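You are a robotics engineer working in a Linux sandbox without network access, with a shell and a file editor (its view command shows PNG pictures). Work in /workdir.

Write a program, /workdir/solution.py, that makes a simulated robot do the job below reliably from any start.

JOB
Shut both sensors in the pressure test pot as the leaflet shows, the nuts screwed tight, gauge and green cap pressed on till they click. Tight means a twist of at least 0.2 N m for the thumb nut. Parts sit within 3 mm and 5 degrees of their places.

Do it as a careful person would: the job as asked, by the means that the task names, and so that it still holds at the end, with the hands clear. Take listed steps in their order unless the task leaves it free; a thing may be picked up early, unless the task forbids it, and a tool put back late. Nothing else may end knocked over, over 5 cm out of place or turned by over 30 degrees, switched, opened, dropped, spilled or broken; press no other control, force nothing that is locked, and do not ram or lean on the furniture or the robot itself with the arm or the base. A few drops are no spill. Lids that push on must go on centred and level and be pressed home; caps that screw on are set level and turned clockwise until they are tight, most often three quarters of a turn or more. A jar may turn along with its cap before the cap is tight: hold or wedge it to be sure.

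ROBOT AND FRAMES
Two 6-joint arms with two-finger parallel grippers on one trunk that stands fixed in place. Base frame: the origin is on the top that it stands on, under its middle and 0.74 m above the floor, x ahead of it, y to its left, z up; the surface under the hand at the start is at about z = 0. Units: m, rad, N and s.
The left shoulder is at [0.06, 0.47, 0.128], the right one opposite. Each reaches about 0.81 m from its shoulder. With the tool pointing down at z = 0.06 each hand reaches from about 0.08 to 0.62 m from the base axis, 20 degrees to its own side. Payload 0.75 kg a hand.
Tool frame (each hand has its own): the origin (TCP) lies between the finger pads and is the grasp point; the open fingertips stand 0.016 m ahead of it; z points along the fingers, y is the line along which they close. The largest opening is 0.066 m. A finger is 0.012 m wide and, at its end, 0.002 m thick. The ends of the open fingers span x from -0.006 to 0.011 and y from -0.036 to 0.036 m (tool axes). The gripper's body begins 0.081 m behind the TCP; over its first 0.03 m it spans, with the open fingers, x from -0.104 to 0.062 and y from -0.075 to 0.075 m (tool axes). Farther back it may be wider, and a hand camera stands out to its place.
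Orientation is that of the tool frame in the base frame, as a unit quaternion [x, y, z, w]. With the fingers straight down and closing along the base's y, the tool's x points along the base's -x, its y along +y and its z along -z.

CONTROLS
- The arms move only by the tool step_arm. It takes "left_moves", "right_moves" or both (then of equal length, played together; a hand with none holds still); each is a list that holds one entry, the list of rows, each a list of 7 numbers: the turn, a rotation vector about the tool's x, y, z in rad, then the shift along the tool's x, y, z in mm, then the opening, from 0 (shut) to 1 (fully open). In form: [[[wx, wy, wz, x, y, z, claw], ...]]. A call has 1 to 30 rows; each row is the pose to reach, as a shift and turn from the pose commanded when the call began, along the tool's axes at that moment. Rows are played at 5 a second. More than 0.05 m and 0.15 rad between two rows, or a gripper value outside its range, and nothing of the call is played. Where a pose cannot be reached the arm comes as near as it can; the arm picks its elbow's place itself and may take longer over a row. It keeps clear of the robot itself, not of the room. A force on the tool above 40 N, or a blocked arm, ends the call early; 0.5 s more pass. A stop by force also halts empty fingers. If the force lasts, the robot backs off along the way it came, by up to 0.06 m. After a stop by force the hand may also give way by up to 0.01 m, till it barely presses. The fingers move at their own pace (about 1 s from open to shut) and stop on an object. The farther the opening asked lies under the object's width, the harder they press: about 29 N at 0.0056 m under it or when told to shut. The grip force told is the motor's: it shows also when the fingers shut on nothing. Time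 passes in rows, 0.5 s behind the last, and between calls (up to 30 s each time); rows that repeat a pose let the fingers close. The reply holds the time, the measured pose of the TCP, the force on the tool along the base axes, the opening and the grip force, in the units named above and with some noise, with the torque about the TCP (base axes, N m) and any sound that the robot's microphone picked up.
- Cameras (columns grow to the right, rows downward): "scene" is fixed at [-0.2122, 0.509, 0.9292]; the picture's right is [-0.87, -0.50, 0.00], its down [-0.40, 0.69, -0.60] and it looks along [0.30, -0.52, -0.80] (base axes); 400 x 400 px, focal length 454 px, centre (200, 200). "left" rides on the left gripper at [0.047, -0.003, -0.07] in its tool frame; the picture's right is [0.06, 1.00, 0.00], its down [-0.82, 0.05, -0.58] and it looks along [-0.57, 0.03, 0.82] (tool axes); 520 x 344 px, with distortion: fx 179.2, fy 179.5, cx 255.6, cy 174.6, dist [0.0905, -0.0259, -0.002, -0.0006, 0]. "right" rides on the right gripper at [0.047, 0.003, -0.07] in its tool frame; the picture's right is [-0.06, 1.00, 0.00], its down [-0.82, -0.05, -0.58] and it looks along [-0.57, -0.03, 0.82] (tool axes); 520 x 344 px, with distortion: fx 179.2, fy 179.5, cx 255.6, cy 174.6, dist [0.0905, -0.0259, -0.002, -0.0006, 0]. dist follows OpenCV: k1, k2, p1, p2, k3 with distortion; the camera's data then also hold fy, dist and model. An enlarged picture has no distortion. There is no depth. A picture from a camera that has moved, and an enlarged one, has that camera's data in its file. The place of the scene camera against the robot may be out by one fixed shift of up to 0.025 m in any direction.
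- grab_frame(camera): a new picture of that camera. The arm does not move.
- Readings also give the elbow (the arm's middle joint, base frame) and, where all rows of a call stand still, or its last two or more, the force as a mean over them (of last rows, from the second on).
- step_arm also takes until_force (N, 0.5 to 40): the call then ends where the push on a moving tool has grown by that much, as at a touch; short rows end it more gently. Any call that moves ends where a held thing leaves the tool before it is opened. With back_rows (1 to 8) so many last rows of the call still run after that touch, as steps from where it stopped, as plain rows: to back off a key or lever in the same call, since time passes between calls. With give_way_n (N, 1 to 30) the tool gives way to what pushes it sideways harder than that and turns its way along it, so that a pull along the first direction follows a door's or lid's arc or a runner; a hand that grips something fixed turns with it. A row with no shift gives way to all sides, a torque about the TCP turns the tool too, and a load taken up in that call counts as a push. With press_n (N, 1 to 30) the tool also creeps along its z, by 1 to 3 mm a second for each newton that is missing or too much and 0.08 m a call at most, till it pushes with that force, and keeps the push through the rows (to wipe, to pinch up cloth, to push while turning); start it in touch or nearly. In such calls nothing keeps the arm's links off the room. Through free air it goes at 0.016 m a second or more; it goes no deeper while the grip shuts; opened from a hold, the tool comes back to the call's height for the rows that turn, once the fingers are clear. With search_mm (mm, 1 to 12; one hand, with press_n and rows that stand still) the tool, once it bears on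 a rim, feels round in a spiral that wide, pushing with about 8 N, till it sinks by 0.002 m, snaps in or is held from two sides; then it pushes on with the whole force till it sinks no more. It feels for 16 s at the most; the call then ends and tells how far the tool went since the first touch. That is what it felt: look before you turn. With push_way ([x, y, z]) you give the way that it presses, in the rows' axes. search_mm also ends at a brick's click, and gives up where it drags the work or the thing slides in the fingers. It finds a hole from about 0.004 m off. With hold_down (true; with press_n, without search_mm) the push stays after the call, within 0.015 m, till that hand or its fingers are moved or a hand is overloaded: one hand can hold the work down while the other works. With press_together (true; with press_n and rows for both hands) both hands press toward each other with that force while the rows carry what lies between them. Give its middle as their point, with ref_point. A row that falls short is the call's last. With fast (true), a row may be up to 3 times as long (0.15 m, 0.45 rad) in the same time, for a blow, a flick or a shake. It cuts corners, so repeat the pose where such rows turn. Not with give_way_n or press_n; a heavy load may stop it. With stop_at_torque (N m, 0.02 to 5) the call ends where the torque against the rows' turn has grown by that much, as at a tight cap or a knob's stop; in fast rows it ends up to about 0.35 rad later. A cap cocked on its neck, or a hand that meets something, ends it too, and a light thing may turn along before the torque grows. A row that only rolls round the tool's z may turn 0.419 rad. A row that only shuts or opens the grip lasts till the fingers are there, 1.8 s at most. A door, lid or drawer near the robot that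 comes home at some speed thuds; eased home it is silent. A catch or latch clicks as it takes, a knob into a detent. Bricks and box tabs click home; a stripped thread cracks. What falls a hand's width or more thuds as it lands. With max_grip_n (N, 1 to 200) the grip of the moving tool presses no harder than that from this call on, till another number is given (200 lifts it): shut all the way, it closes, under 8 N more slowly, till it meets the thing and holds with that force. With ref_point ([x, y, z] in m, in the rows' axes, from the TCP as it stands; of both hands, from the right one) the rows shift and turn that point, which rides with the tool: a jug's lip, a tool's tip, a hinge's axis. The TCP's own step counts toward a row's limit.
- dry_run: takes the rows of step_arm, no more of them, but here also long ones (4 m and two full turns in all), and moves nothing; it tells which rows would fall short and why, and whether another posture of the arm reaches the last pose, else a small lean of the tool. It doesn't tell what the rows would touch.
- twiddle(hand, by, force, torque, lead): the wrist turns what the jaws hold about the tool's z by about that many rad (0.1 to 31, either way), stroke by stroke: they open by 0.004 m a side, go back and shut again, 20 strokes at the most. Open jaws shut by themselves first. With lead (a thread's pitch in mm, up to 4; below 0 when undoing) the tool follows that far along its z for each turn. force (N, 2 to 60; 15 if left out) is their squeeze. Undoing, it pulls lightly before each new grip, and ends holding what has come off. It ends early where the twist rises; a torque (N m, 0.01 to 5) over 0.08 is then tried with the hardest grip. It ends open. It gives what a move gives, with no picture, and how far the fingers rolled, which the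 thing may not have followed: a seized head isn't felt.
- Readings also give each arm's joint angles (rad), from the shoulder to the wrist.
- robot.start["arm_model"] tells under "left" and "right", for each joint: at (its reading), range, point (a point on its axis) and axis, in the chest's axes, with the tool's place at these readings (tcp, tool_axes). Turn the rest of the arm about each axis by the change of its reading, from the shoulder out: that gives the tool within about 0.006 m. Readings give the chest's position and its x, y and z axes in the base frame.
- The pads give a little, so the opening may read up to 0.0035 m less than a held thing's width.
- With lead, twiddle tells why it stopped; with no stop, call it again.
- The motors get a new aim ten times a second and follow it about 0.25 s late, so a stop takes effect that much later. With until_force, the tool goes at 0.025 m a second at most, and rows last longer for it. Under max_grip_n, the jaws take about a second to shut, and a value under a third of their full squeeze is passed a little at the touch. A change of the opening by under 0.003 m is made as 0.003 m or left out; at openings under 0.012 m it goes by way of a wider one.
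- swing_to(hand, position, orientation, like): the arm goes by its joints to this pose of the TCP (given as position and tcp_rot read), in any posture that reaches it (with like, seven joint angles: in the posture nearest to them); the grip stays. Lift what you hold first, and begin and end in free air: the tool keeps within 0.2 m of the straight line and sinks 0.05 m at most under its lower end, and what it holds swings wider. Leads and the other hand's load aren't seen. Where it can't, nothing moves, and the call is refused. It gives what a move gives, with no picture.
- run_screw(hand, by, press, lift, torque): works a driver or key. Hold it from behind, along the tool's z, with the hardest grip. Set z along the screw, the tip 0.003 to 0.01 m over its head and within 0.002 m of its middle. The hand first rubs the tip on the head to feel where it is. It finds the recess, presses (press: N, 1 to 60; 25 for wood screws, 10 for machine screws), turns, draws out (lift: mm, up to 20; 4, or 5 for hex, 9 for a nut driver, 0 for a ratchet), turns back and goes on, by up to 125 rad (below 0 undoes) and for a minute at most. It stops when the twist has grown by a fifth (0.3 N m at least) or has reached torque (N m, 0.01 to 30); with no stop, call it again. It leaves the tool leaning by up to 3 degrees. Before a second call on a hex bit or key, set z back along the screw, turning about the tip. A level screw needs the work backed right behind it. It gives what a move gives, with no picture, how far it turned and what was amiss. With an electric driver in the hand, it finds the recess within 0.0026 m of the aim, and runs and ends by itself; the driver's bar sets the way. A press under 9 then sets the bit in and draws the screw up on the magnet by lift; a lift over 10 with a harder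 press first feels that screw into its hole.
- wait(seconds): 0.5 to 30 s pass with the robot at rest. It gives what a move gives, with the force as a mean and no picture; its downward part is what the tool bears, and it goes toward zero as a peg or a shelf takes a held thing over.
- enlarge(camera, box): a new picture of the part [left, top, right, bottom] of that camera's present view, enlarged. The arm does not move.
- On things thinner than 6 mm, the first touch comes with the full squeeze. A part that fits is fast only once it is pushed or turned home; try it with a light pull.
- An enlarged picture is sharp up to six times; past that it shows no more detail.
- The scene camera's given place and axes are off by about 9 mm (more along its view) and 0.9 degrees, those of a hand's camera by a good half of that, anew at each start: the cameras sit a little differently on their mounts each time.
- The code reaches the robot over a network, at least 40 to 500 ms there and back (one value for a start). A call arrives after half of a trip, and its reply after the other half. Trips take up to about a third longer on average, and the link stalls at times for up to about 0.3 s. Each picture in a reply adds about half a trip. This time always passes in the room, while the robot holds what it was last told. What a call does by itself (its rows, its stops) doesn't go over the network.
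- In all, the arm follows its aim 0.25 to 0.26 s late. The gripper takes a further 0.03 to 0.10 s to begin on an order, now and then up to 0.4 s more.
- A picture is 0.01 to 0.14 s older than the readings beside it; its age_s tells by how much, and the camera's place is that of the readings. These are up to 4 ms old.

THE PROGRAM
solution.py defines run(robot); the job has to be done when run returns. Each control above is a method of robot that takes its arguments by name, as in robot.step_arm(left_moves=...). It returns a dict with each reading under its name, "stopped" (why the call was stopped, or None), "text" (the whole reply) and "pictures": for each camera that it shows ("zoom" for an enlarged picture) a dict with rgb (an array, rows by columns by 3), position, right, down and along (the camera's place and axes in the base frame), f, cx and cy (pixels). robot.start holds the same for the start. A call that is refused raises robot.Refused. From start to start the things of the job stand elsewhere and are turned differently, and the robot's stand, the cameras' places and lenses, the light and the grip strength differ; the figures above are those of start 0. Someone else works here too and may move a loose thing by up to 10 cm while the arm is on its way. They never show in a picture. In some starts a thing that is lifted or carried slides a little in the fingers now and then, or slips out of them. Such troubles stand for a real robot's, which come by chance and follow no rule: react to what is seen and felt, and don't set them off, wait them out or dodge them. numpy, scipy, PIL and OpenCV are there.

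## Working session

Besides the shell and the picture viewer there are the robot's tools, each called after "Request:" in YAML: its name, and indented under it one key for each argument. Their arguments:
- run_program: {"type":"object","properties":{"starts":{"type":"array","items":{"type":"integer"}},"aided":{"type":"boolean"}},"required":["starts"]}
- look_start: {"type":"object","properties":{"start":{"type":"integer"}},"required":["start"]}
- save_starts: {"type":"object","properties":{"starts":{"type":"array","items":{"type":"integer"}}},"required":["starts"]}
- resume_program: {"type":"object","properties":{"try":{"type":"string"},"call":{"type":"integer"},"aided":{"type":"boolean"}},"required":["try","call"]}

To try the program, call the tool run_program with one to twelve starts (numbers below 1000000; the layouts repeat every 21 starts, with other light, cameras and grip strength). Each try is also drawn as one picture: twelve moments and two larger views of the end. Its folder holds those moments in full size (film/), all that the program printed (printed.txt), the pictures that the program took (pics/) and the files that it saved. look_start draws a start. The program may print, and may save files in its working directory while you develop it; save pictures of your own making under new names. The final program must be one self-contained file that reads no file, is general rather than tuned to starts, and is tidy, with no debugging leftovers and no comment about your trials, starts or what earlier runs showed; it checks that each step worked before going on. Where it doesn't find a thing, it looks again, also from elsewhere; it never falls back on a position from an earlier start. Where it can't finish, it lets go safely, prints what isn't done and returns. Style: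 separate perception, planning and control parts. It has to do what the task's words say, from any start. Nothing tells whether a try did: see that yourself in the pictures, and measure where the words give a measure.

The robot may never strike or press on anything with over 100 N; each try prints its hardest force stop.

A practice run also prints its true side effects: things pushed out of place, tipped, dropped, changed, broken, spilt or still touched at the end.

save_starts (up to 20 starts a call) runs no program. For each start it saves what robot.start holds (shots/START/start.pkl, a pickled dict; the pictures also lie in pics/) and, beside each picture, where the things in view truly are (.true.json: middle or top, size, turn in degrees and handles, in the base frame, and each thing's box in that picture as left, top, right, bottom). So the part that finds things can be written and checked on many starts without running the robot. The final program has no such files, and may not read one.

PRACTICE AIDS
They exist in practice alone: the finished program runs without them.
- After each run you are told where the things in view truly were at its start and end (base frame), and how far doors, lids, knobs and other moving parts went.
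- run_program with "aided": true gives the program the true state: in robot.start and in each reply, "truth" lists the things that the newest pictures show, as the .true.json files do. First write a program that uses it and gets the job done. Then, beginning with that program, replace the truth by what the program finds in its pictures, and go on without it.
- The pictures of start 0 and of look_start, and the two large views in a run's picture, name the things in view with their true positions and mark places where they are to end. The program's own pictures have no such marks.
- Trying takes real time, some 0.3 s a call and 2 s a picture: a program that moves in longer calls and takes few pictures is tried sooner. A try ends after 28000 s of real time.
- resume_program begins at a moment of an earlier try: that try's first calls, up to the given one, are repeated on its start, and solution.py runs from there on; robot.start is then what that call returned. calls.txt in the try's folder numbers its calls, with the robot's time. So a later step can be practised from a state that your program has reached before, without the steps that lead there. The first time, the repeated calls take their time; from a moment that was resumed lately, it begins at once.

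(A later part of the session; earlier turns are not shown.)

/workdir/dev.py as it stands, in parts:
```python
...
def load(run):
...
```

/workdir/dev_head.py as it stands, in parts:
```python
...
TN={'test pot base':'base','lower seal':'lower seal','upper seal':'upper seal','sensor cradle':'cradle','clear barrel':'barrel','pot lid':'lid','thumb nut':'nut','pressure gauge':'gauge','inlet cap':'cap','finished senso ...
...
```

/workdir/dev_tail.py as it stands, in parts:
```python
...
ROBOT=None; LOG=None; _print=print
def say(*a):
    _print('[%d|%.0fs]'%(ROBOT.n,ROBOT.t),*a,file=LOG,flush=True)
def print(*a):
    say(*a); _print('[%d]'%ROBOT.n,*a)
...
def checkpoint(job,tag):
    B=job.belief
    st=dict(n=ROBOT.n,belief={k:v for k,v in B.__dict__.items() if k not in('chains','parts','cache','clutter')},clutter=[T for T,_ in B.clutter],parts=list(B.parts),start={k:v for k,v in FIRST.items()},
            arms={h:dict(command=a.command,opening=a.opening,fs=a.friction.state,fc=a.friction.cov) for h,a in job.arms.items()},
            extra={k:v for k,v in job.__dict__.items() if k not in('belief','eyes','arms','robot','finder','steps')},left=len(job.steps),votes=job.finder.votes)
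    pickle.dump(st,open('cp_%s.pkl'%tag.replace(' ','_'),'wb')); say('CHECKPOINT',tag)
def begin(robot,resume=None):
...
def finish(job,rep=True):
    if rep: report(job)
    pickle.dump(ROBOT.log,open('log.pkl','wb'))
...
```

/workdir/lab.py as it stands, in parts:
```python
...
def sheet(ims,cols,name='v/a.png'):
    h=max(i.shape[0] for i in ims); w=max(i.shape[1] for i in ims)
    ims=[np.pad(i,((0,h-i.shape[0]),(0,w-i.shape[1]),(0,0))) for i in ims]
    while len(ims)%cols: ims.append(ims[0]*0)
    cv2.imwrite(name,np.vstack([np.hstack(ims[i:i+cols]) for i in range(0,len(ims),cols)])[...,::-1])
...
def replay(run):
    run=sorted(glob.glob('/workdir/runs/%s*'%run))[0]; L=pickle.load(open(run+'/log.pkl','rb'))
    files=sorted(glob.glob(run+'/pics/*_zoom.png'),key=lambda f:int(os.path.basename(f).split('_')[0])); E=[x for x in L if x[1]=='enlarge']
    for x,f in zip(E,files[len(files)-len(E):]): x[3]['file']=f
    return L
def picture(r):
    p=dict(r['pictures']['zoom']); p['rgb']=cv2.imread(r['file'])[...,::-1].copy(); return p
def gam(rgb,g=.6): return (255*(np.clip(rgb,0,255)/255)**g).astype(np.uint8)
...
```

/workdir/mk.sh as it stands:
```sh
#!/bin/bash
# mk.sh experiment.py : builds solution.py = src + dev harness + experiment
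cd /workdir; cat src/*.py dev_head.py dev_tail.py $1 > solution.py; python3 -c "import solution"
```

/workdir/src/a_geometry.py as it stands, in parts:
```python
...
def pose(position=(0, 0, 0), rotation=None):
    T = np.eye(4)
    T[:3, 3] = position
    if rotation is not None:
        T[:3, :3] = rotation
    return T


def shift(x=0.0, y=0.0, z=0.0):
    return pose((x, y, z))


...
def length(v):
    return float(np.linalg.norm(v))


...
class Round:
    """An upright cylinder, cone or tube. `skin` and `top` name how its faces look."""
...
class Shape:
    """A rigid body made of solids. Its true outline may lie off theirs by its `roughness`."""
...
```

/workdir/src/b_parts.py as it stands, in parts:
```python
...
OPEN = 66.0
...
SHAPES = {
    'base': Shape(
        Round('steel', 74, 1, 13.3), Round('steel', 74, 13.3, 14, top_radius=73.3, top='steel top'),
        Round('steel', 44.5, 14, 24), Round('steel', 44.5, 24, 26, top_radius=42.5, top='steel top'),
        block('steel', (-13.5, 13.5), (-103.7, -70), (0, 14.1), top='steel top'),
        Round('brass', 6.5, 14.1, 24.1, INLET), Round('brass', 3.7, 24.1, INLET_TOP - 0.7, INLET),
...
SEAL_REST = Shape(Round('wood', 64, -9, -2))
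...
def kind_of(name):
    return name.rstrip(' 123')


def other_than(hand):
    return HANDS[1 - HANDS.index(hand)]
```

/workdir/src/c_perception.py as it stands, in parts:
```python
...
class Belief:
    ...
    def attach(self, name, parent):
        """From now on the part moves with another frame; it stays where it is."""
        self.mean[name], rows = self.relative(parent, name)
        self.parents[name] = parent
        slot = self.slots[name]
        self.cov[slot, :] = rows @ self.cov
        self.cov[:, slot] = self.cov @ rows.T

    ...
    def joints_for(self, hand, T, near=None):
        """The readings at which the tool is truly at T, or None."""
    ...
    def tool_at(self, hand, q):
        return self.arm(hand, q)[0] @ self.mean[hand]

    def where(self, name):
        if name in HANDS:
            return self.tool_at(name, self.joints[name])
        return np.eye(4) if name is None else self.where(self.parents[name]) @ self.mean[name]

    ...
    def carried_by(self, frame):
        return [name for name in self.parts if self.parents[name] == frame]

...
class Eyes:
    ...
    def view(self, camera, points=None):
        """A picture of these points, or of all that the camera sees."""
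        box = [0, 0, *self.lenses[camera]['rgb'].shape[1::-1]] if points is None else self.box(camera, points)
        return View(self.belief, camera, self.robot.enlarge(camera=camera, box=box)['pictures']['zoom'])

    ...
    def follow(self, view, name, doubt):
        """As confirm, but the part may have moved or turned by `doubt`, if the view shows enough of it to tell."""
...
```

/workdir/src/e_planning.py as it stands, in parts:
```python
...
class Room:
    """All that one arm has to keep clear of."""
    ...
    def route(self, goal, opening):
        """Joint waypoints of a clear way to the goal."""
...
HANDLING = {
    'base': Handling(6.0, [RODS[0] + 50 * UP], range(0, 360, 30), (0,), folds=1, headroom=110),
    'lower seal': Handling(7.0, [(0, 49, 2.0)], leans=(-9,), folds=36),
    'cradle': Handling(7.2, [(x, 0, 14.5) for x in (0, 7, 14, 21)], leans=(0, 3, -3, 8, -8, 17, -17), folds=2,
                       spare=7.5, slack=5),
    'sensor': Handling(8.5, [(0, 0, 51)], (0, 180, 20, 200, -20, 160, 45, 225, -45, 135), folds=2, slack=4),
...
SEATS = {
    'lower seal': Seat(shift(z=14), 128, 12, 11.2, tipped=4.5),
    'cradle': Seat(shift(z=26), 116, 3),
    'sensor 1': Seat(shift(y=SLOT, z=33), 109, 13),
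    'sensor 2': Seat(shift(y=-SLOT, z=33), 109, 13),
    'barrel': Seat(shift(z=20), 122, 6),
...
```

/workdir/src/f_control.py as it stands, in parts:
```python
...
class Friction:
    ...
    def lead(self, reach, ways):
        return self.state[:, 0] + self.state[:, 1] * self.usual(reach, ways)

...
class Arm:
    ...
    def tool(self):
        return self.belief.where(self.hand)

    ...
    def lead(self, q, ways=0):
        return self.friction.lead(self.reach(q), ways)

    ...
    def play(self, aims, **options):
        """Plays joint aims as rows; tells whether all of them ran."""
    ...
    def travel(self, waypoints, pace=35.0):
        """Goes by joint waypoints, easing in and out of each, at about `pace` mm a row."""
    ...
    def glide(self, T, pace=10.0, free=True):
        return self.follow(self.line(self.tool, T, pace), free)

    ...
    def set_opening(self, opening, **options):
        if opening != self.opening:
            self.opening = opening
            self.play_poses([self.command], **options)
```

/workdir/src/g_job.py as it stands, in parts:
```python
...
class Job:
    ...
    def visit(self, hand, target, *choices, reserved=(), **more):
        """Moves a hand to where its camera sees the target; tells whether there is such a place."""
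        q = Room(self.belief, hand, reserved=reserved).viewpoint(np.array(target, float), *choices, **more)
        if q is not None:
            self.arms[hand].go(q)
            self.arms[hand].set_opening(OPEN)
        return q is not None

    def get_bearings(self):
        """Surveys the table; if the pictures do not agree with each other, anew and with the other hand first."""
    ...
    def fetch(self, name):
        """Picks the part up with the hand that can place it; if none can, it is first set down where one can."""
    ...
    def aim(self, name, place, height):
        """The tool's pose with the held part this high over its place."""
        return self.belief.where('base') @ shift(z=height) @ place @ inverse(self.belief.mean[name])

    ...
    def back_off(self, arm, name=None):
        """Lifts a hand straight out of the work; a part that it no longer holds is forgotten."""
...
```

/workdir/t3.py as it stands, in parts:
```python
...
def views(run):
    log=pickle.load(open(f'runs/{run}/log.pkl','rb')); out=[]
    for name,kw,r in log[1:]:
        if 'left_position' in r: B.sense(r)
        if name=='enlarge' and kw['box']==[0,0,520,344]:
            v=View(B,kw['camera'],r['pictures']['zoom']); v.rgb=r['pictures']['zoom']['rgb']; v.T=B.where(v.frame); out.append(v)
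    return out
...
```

```bash
cd /workdir; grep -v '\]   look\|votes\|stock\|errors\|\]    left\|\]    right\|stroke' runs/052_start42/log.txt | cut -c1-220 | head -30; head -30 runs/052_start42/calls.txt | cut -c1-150
```

```text
[21|0s] CHECKPOINT 01
[21|0s] ===== put in the lower seal
[21|0s] pick lower seal left at [ 70.55 174.31  26.05] lean 9 to [211.42 -22.15  13.73]
[33|76s] held: width 5.7 vs plan [ 0.03  0.27 -0.07 -1.58  2.25 -0.42]
[36|83s] inspect lower seal [ -2.71  -1.37 128.12] tilt 0.49 change [-0.57 -0.5   0.21 -0.01  3.    3.5 ]
[41|94s] inspect lower seal [ 3.3  -0.57 19.1 ] tilt 4.56 change [-0.33 -0.27 -0.57  0.22 -3.14  0.52]
[44|103s] release lower seal [-0.49  0.4   7.87] F [1.5, -2.1, -0.6]
[48|106s] DONE? lower seal [ 0.78  0.18 -0.97] tilt 2.0 yaw 90.0 truth {'centre': [0.21, -0.021, 0.017], 'yaw': -81.0, 'tilt': 0, 'foot_top_z': [0.014, 0.02]}
[52|121s] The pot is shut.
1 0.9 s swing_to
2 1.1 s enlarge
3 2.5 s swing_to
4 2.7 s enlarge
5 8.7 s step_arm
6 9.1 s enlarge
7 15.2 s step_arm
8 15.4 s enlarge
9 22.4 s step_arm
10 22.7 s enlarge
11 27.2 s step_arm
12 27.5 s enlarge
13 33.0 s step_arm
14 33.2 s enlarge
15 39.0 s step_arm
16 39.3 s enlarge
17 46.6 s step_arm
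18 46.9 s enlarge
19 51.0 s step_arm
20 51.3 s enlarge
21 52.9 s enlarge
22 58.9 s step_arm
23 62.4 s step_arm
24 64.1 s step_arm
25 64.4 s enlarge
26 66.4 s step_arm
27 68.6 s step_arm
28 68.9 s enlarge
29 70.9 s step_arm
30 73.1 s step_arm
```

```bash
cd /workdir && cat > e21.py <<'EOF'
def let_go(job,name,share,extra=0):
    """practice only: carries the part towards the pot and opens the fingers on the way"""
    B=job.belief; arm=job.fetch(name); seat=SEATS[name]
    goal=arm.joints_for(job.aim(name,job.places[name],seat.rise),afresh=True)
    way=Room(B,arm.hand).route(goal,arm.width)
    got=[]; old=arm.follow; arm.follow=lambda path,free=True:(got.extend(path),True)[1]; arm.travel(way); del arm.follow
    d=np.array([length((B.tool_at(arm.hand,q)[:3,3]-arm.tool[:3,3])[:2]) for q in got]); k=max(1,int(np.argmax(d>=share*d.max())))
    arm.follow(got[:k]); at=B.where(name)
    arm.opening=min(OPEN,HANDLING[kind_of(name)].width+6); arm.play([q+arm.lead(q) for q in got[k:k+3]] or [arm.joints])
    say('DROPPED',name,at[:3,3]); return arm,at
def run(robot):
    job=begin(robot); B=job.belief
    try:
        job.get_bearings(); rng=np.random.default_rng(int(abs(robot.start['right_position'][0]*1e5+robot.start['left_position'][1]*1e5)))
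        for name in ['sensor 1','gauge','nut 1','cap','nut 2','cradle','sensor 2','nut 3','upper seal','barrel','lid']:
            try:
                arm,at=let_go(job,name,rng.uniform(0.25,0.65))
                B.attach(name,None); del B.parts[name]; arm.set_opening(OPEN); job.back_off(arm); arm.glide(shift(z=30)@arm.tool)
                hand=arm.hand; n0=ROBOT.n
                job.visit(hand,(*at[:2,3],0),(270,310,360),(85,75,62),turns=(0,35,-35,70,-70)); job.eyes.view(hand); views=[ROBOT.n]
                c=[t for t in ROBOT.last if TN.get(t['name'])==kind_of(name) and all(length(np.array(t['centre'])[:2]*1e3-B.where(o)[:2,3])>6 for o in B.parts if kind_of(o)==kind_of(name)) and all(length(np.array(t['centre'])-x)>0.004 for x in DONE)]
                if not c: print('lost',name); continue
                t=min(c,key=lambda t:length(np.array(t['centre'])[:2]*1e3-at[:2,3])); mid=np.array(t['centre'])*1e3; DONE.append(mid/1e3)
                print(name,'from',at[:3,3].round(),'to',mid,'tilt',t['tilt']); sh=SHAPES[kind_of(name)]
                B.clutter.append((pose(mid),Shape(Round('ground',sh.radius*0.8,-mid[2],mid[2]))))
                for h,turns in ((hand,(0,20,-20)),(hand,(75,60,45,90)),(hand,(-75,-60,-45,-90)),(other_than(hand),(0,20,-20,40,-40))):
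                    if job.visit(h,mid,np.array((170,200,240))+sh.radius,(50,60,42,70),turns=turns):
                        job.eyes.view(h,mid+(sh.radius+8)*np.vstack([np.eye(3),-np.eye(3)])); views.append(ROBOT.n)
                        CAMS[ROBOT.n]=dict(B.joints)
                B.clutter,keep=[c for c in B.clutter if c[1] is SEAL_REST],B.clutter
                checkpoint(job,'d_'+name); B.clutter=keep
                DATA.append((name,at,t,views)); pickle.dump(DATA,open('data.pkl','wb')); finish(job,False)
            except (Trouble,robot.Refused) as e:
                print('Trouble',name,e)
                for a in job.arms.values():
                    for n in B.carried_by(a.hand): B.attach(n,None)
                    a.set_opening(OPEN); job.back_off(a)
    except Exception: print(traceback.format_exc()[-600:])
    finish(job)
DONE=[]; DATA=[]; CAMS={}
EOF
./mk.sh e21.py
```

```text
(no output)
```

Request:
run_program:
  starts: [0,3,8,5]
  aided: true

```text
start 0: the program ran to its end; ended at 838 s after 331 calls; force stops 0; side effects: none; picture: runs/053_start0/film.png
truly, at the start (base frame, m): test pot base middle [0.195, -0.022, 0.065], turned -90.0 degrees; lower seal middle [0.031, 0.144, 0.012], turned -80.0 degrees; sensor cradle middle [-0.01, 0.258, 0.01], turned -88.0 degrees; finished sensor middle [0.041, -0.19, 0.038], turned -68.0 degrees; finished sensor middle [0.072, -0.177, 0.038], turned -68.0 degrees; clear barrel middle [0.189, 0.306, 0.045], turned -89.0 degrees; upper seal middle [0.254, 0.171, 0.004], turned -85.0 degrees; pot lid middle [0.273, -0.213, 0.018], turned -80.0 degrees; thumb nut middle [0.216, -0.366, 0.008], turned -96.0 degrees; thumb nut middle [0.164, -0.373, 0.008], turned -81.0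 degrees; thumb nut middle [0.292, -0.349, 0.008], turned -85.0 degrees; pressure gauge middle [0.085, -0.254, 0.027], turned -68.0 degrees; safety goggles middle [0.6, 0.54, 0.037], turned -76.0 degrees; sensor holder middle [0.068, -0.212, 0.008], turned -68.0 degrees; leaflet middle [0.499, -0.048, 0.133], turned -98.0 degrees
truly, at the end (base frame, m): test pot base middle [0.195, -0.022, 0.065], turned -90.0 degrees; lower seal middle [0.031, 0.142, 0.012], turned -79.0 degrees; sensor cradle middle [0.033, 0.123, 0.021], turned -86.0 degrees; finished sensor middle [0.03, -0.134, 0.016], turned -132.0 degrees; finished sensor middle [0.093, -0.158, 0.034], turned -73.0 degrees; clear barrel middle [0.254, 0.162, 0.052], turned -94.0 degrees; upper seal middle [0.238, 0.128, 0.004], turned -90.0 degrees; pot lid middle [0.273, -0.176, 0.018], turned -84.0 degrees; thumb nut middle [0.263, -0.301, 0.008], turned -94.0 degrees; thumb nut middle [0.186, -0.407, 0.008], turned 35.0 degrees; thumb nut middle [0.308, -0.203, 0.021], turned -103.0 degrees; pressure gauge middle [0.15, -0.109, 0.022], turned -72.0 degrees; inlet cap middle [0.067, -0.165, 0.019], turned 172.0 degrees; sensor holder middle [0.067, -0.211, 0.008], turned -68.0 degrees; leaflet middle [0.499, -0.048, 0.133], turned -98.0 degrees; seal rest middle [0.031, 0.144, 0.005], turned -80.0 degrees
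[40] sensor 1 from [  94. -143.  136.] to [  93. -141.   34.] tilt 0
[68] gauge from [ 149. -112.  141.] to [ 150. -109.   22.] tilt 0
[97] nut 1 from [ 265. -303.   88.] to [ 263. -301.    8.] tilt 0
[123] cap from [ 128. -201.  102.] to [  65. -158.   19.] tilt 140
[151] nut 2 from [ 320. -225.  142.] to [ 319. -223.   21.] tilt 0
[177] cradle from [ 32. 120. 189.] to [ 33. 123.  21.] tilt 11
[203] sensor 2 from [  92. -108.  146.] to [  93. -158.   34.] tilt 0
[231] nut 3 from [ 199. -239.  154.] to [ 186. -407.    8.] tilt 0
[263] upper seal from [253. 120. 157.] to [238. 128.   4.] tilt 0
[292] barrel from [241. 139. 139.] to [254. 162.  52.] tilt 9
[322] lid from [ 275. -179.   44.] to [ 273. -176.   18.] tilt 0

start 3: the program ran to its end; ended at 804 s after 353 calls; force stops 0; side effects: tp lid was dropped, not set down; tp barrel was dropped, not set down; tp gauge was dropped, not set down; picture: runs/053_start3/film.png
truly, at the start (base frame, m): test pot base middle [0.186, -0.009, 0.065], turned -88.0 degrees; lower seal middle [0.055, 0.149, 0.012], turned -97.0 degrees; sensor cradle middle [0.045, 0.322, 0.01], turned -110.0 degrees; finished sensor middle [0.049, -0.171, 0.038], turned -103.0 degrees; finished sensor middle [0.083, -0.179, 0.038], turned -103.0 degrees; clear barrel middle [0.221, 0.368, 0.045], turned -116.0 degrees; upper seal middle [0.286, 0.189, 0.004], turned -112.0 degrees; pot lid middle [0.209, -0.203, 0.018], turned -80.0 degrees; thumb nut middle [0.135, -0.343, 0.008], turned -100.0 degrees; thumb nut middle [0.186, -0.368, 0.008], turned -99.0 degrees; thumb nut middle [0.288, -0.345, 0.008], turned -81.0 degrees; pressure gauge middle [0.049, -0.249, 0.027], turned -103.0 degrees; safety goggles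 middle [0.6, 0.54, 0.037], turned -76.0 degrees; sensor holder middle [0.059, -0.204, 0.008], turned -103.0 degrees; leaflet middle [0.531, -0.084, 0.133], turned -83.0 degrees
truly, at the end (base frame, m): test pot base middle [0.18, -0.008, 0.065], turned -92.0 degrees; lower seal middle [0.055, 0.149, 0.012], turned -97.0 degrees; sensor cradle middle [0.305, 0.022, 0.01], turned 91.0 degrees; finished sensor middle [-0.007, -0.095, 0.022], turned -127.0 degrees; finished sensor middle [0.159, -0.108, 0.006], turned -99.0 degrees; clear barrel middle [0.268, 0.292, 0.045], turned -132.0 degrees; upper seal middle [0.257, 0.063, 0.021], turned -151.0 degrees; pot lid middle [0.216, -0.117, 0.026], turned -78.0 degrees; thumb nut middle [0.295, -0.143, 0.01], turned -101.0 degrees; thumb nut middle [0.268, -0.298, 0.008], turned -160.0 degrees; thumb nut middle [0.313, -0.28, 0.008], turned -87.0 degrees; pressure gauge middle [0.101, -0.103, 0.025], turned 167.0 degrees; inlet cap middle [0.063, -0.175, 0.023], turned -95.0 degrees; sensor holder middle [0.059, -0.205, 0.008], turned -103.0 degrees; seal rest middle [0.055, 0.149, 0.005], turned -97.0 degrees; leaflet middle [0.531, -0.084, 0.133], turned -83.0 degrees
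[42] sensor 1 from [ 121. -108.  146.] to [ 121. -106.   34.] tilt 0
[71] gauge from [  89. -134.  129.] to [ 100. -103.   25.] tilt 90
[100] nut 1 from [ 241. -268.  117.] to [ 268. -298.    8.] tilt 180
[127] cap from [  62. -177.  229.] to [  63. -175.   23.] tilt 0
[156] nut 2 from [ 175. -143.  147.] to [ 275. -131.    8.] tilt 0
[206] cradle from [302.  24. 182.] to [305.  22.  10.] tilt 0
[234] sensor 2 from [  82. -106.   75.] to [ 160. -110.    6.] tilt 90
[262] nut 3 from [ 286. -234.  121.] to [ 313. -280.    8.] tilt 180
[288] upper seal from [251.  67. 155.] to [257.  63.  21.] tilt 19
[317] barrel from [277. 178. 127.] to [268. 292.  45.] tilt 0
[344] lid from [ 217. -108.  158.] to [ 216. -117.   26.] tilt 11

start 8: the program ran to its end; ended at 801 s after 357 calls; force stops 0; side effects: none; picture: runs/053_start8/film.png
truly, at the start (base frame, m): test pot base middle [0.173, 0.003, 0.065], turned 104.0 degrees; lower seal middle [0.266, -0.205, 0.012], turned 79.0 degrees; sensor cradle middle [0.246, -0.338, 0.01], turned 102.0 degrees; finished sensor middle [0.295, 0.179, 0.038], turned 75.0 degrees; finished sensor middle [0.262, 0.188, 0.038], turned 75.0 degrees; clear barrel middle [0.11, -0.324, 0.045], turned 128.0 degrees; upper seal middle [0.075, -0.161, 0.004], turned 91.0 degrees; pot lid middle [0.004, 0.19, 0.018], turned 93.0 degrees; thumb nut middle [0.188, 0.235, 0.008], turned 127.0 degrees; thumb nut middle [-0.08, 0.313, 0.008], turned 113.0 degrees; pressure gauge middle [0.298, 0.257, 0.027], turned 75.0 degrees; inlet cap middle [0.27, 0.325, 0.007], turned 96.0 degrees; sensor holder middle [0.286, 0.212, 0.008], turned 75.0 degrees; seal rest middle [0.266, -0.205, 0.005], turned 79.0 degrees
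truly, at the end (base frame, m): test pot base middle [0.173, 0.003, 0.065], turned 104.0 degrees; lower seal middle [0.255, -0.306, 0.003], turned -87.0 degrees; sensor cradle middle [0.259, -0.306, 0.01], turned 109.0 degrees; finished sensor middle [0.263, 0.098, 0.006], turned -17.0 degrees; finished sensor middle [0.236, 0.142, 0.006], turned -99.0 degrees; clear barrel middle [0.174, -0.229, 0.05], turned 99.0 degrees; upper seal middle [0.103, -0.132, 0.004], turned 84.0 degrees; pot lid middle [0.032, 0.125, 0.025], turned 95.0 degrees; thumb nut middle [0.189, 0.151, 0.008], turned 119.0 degrees; thumb nut middle [0.161, 0.224, 0.008], turned 75.0 degrees; thumb nut middle [0.075, 0.097, 0.008], turned -40.0 degrees; pressure gauge middle [0.265, 0.191, 0.038], turned 59.0 degrees; inlet cap middle [0.296, 0.139, 0.023], turned 108.0 degrees; sensor holder middle [0.287, 0.213, 0.008], turned 74.0 degrees; leaflet middle [-0.211, -0.092, 0.133], turned 84.0 degrees; seal rest middle [0.283, -0.206, 0.005], turned 79.0 degrees
[60] sensor 1 from [203.  59. 164.] to [231. 141.   6.] tilt 90
[88] gauge from [285. 177.  99.] to [265. 190.  38.] tilt 180
[117] nut 1 from [159. 223.  99.] to [161. 224.   8.] tilt 0
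[147] cap from [291. 136. 105.] to [296. 139.  23.] tilt 0
[179] nut 2 from [194. 137. 149.] to [189. 151.   8.] tilt 0
[207] cradle from [ 255. -271.  170.] to [ 259. -306.   10.] tilt 0
[235] sensor 2 from [232.  51. 116.] to [263.  98.   6.] tilt 90
[263] nut 3 from [ 34. 129. 301.] to [73. 98.  8.] tilt 180
[289] upper seal from [  86. -125.  159.] to [ 103. -132.    4.] tilt 0
[318] barrel from [ 144. -201.   87.] to [ 174. -229.   50.] tilt 5
[348] lid from [ 31. 121. 160.] to [ 32. 125.  25.] tilt 10

start 5: the program ran to its end; ended at 787 s after 327 calls; force stops 0; side effects: none; picture: runs/053_start5/film.png
truly, at the start (base frame, m): test pot base middle [0.235, -0.002, 0.065], turned -103.0 degrees; lower seal middle [0.047, 0.129, 0.012], turned -74.0 degrees; sensor cradle middle [0.009, 0.274, 0.01], turned -74.0 degrees; finished sensor middle [0.012, -0.171, 0.038], turned -106.0 degrees; finished sensor middle [0.045, -0.18, 0.038], turned -106.0 degrees; clear barrel middle [0.18, 0.338, 0.045], turned -111.0 degrees; upper seal middle [0.204, 0.187, 0.004], turned -107.0 degrees; pot lid middle [0.227, -0.201, 0.018], turned -87.0 degrees; thumb nut middle [0.127, -0.361, 0.008], turned -87.0 degrees; thumb nut middle [0.339, -0.336, 0.008], turned -120.0 degrees; thumb nut middle [0.182, -0.36, 0.008], turned -123.0 degrees; pressure gauge middle [0.008, -0.248, 0.027], turned -106.0 degrees; inlet cap middle [0.107, -0.324, 0.007], turned -92.0 degrees; leaflet middle [0.479, 0.118, 0.133], turned -88.0 degrees; box of wood screws middle [0.64, -0.55, 0.026], turned -98.0 degrees; seal rest middle [0.047, 0.129, 0.005], turned -74.0 degrees
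truly, at the end (base frame, m): test pot base middle [0.232, -0.001, 0.065], turned -106.0 degrees; lower seal middle [0.047, 0.128, 0.012], turned -72.0 degrees; sensor cradle middle [0.096, 0.081, 0.021], turned -87.0 degrees; finished sensor middle [0.096, 0.011, 0.006], turned 46.0 degrees; finished sensor middle [0.142, -0.095, 0.006], turned -103.0 degrees; clear barrel middle [0.264, 0.291, 0.045], turned -117.0 degrees; upper seal middle [0.213, 0.127, 0.004], turned -98.0 degrees; pot lid middle [0.248, -0.111, 0.03], turned -117.0 degrees; thumb nut middle [0.153, -0.27, 0.008], turned -118.0 degrees; thumb nut middle [0.369, -0.189, 0.008], turned -102.0 degrees; pressure gauge middle [0.072, -0.16, 0.025], turned -109.0 degrees; inlet cap middle [0.153, -0.143, 0.007], turned -42.0 degrees; sensor holder middle [0.02, -0.204, 0.008], turned -105.0 degrees; leaflet middle [0.479, 0.118, 0.133], turned -88.0 degrees; seal rest middle [0.047, 0.131, 0.005], turned -73.0 degrees
[42] sensor 1 from [110. -90. 149.] to [142. -95.   6.] tilt 90
[70] gauge from [  35. -155.  116.] to [  40. -154.   38.] tilt 0
[98] nut 1 from [ 366. -191.  127.] to [ 369. -189.    8.] tilt 0
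[124] cap from [ 149. -144.  122.] to [ 153. -143.    7.] tilt 0
[152] nut 2 from [ 266. -137.  128.] to [ 311. -134.   12.] tilt 90
[178] cradle from [ 85.  84. 154.] to [95. 76. 20.] tilt 16
[206] sensor 2 from [109. -53. 115.] to [96. 11.  6.] tilt 90
[235] nut 3 from [ 149. -276.  135.] to [ 153. -270.    8.] tilt 0
[262] upper seal from [217. 118. 162.] to [213. 127.   4.] tilt 0
[290] barrel from [230. 268.  89.] to [264. 291.  45.] tilt 0
[318] lid from [ 244. -128.  156.] to [ 248. -111.   30.] tilt 14
```

```bash
cd /workdir && cat > t63.py <<'EOF'
from lab import *
import sys
ims=[]
for run in ('053_start0','053_start3','053_start8','053_start5'):
    D=pickle.load(open('runs/%s/data.pkl'%run,'rb')); R={n:r for n,k,kw,r in replay(run)}
    for name,at,t,views in D:
        if kind_of(name) in sys.argv[1].split(','):
            row=[]
            for n in views:
                im=cv2.resize(gam(picture(R[n])['rgb'],.8),(312,208)); cv2.putText(im,'%s %s t%s'%(run[-6:],name,t['tilt']),(3,12),0,.42,(255,0,0),1); row.append(im)
            ims+=(row+[row[0]*0]*5)[:5]
sheet(ims,5)
EOF
python3 t63.py cap,gauge
```

```text
(no output)
```

View /workdir/v/a.png

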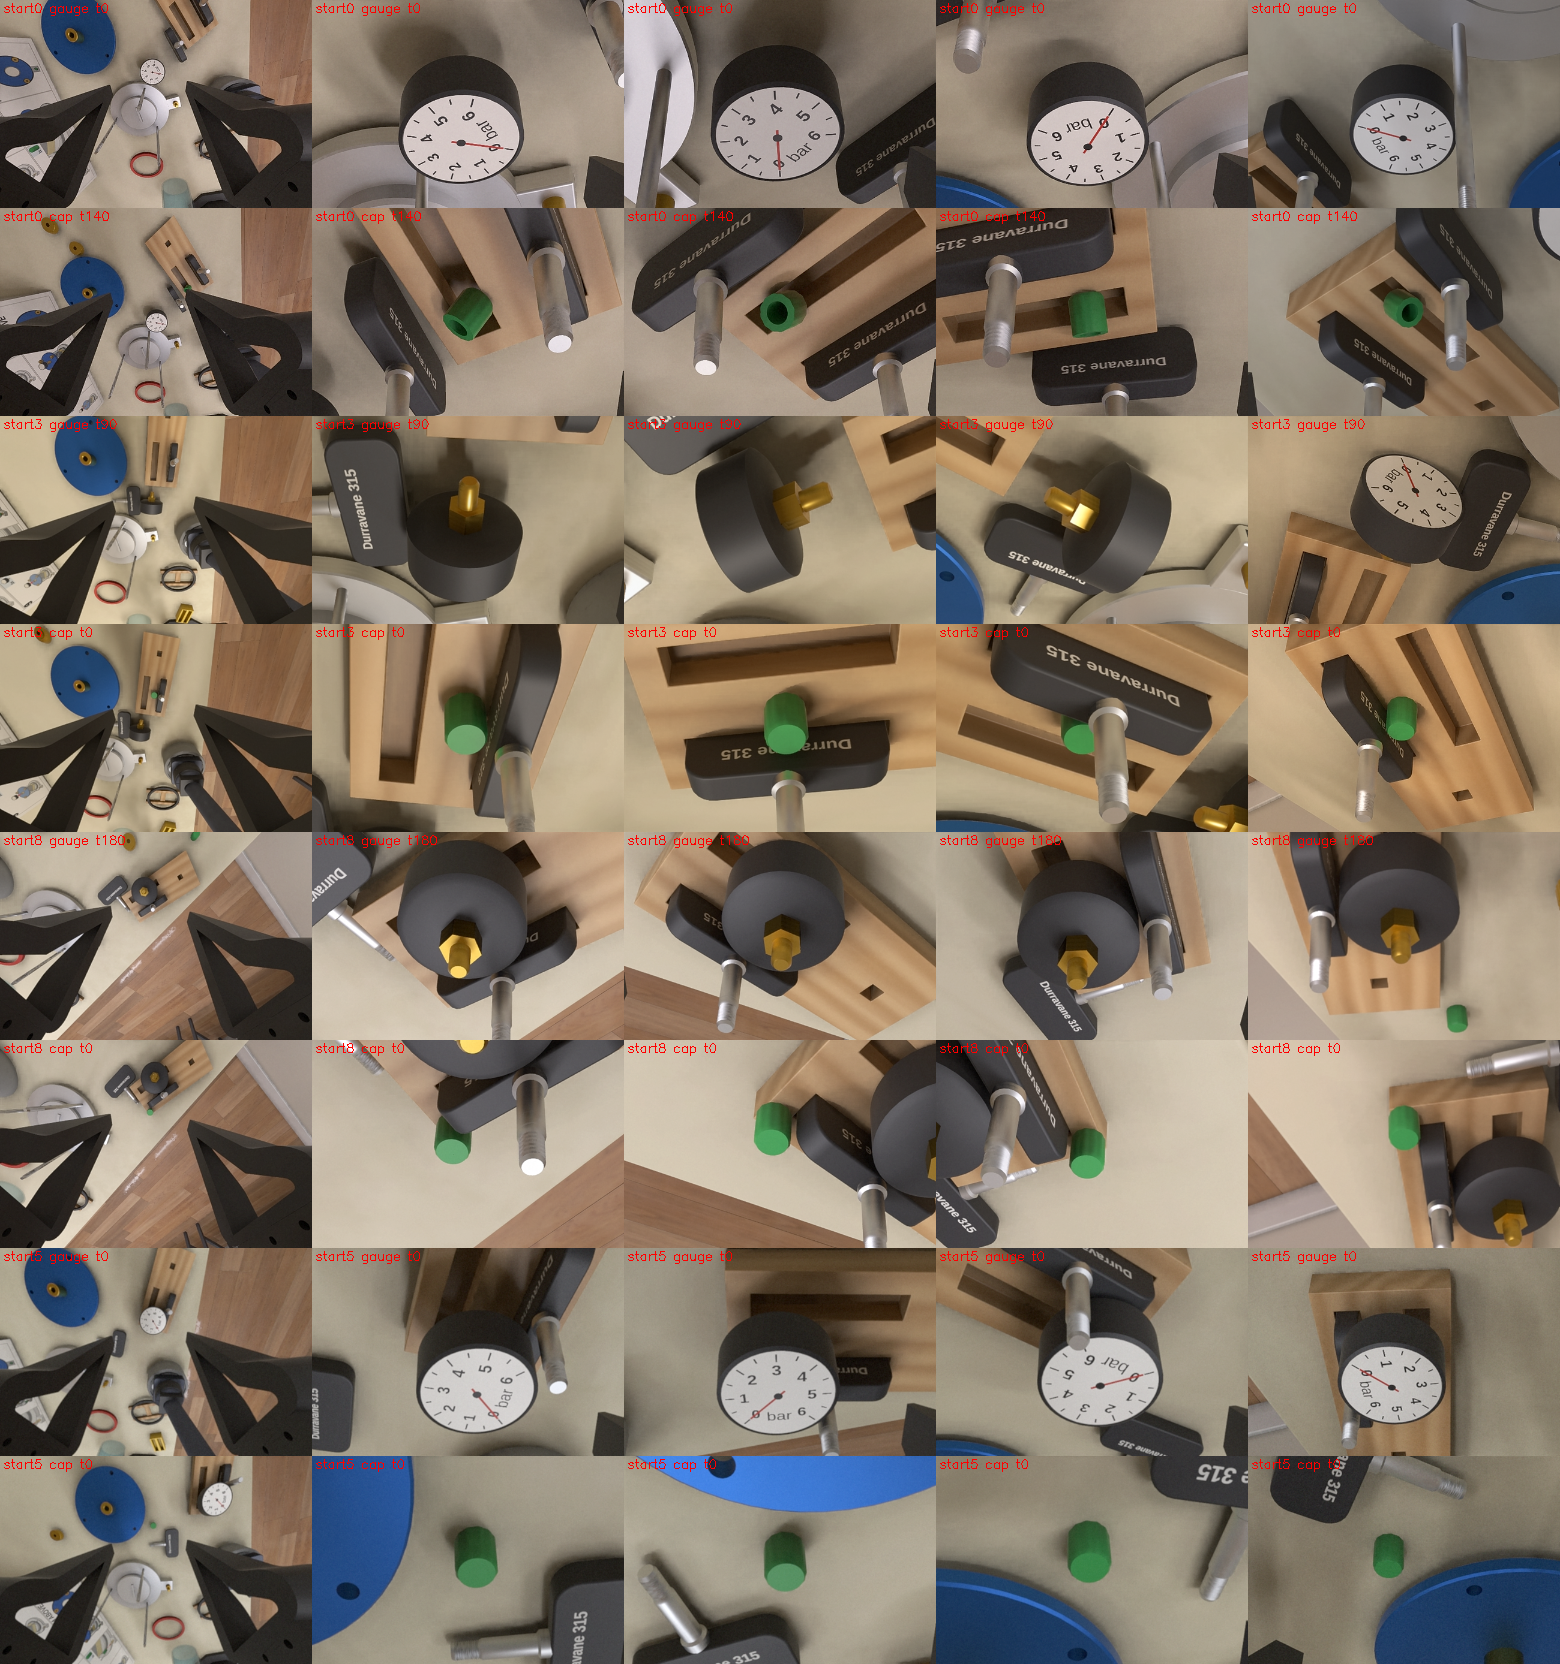

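```bash
cd /workdir && python3 t63.py sensor,cradle && python3 -c "
import cv2; im=cv2.imread('v/a.png'); cv2.imwrite('v/a.png',cv2.resize(im,None,fx=.8,fy=.8,interpolation=cv2.INTER_AREA))"
```

```text
(no output)
```

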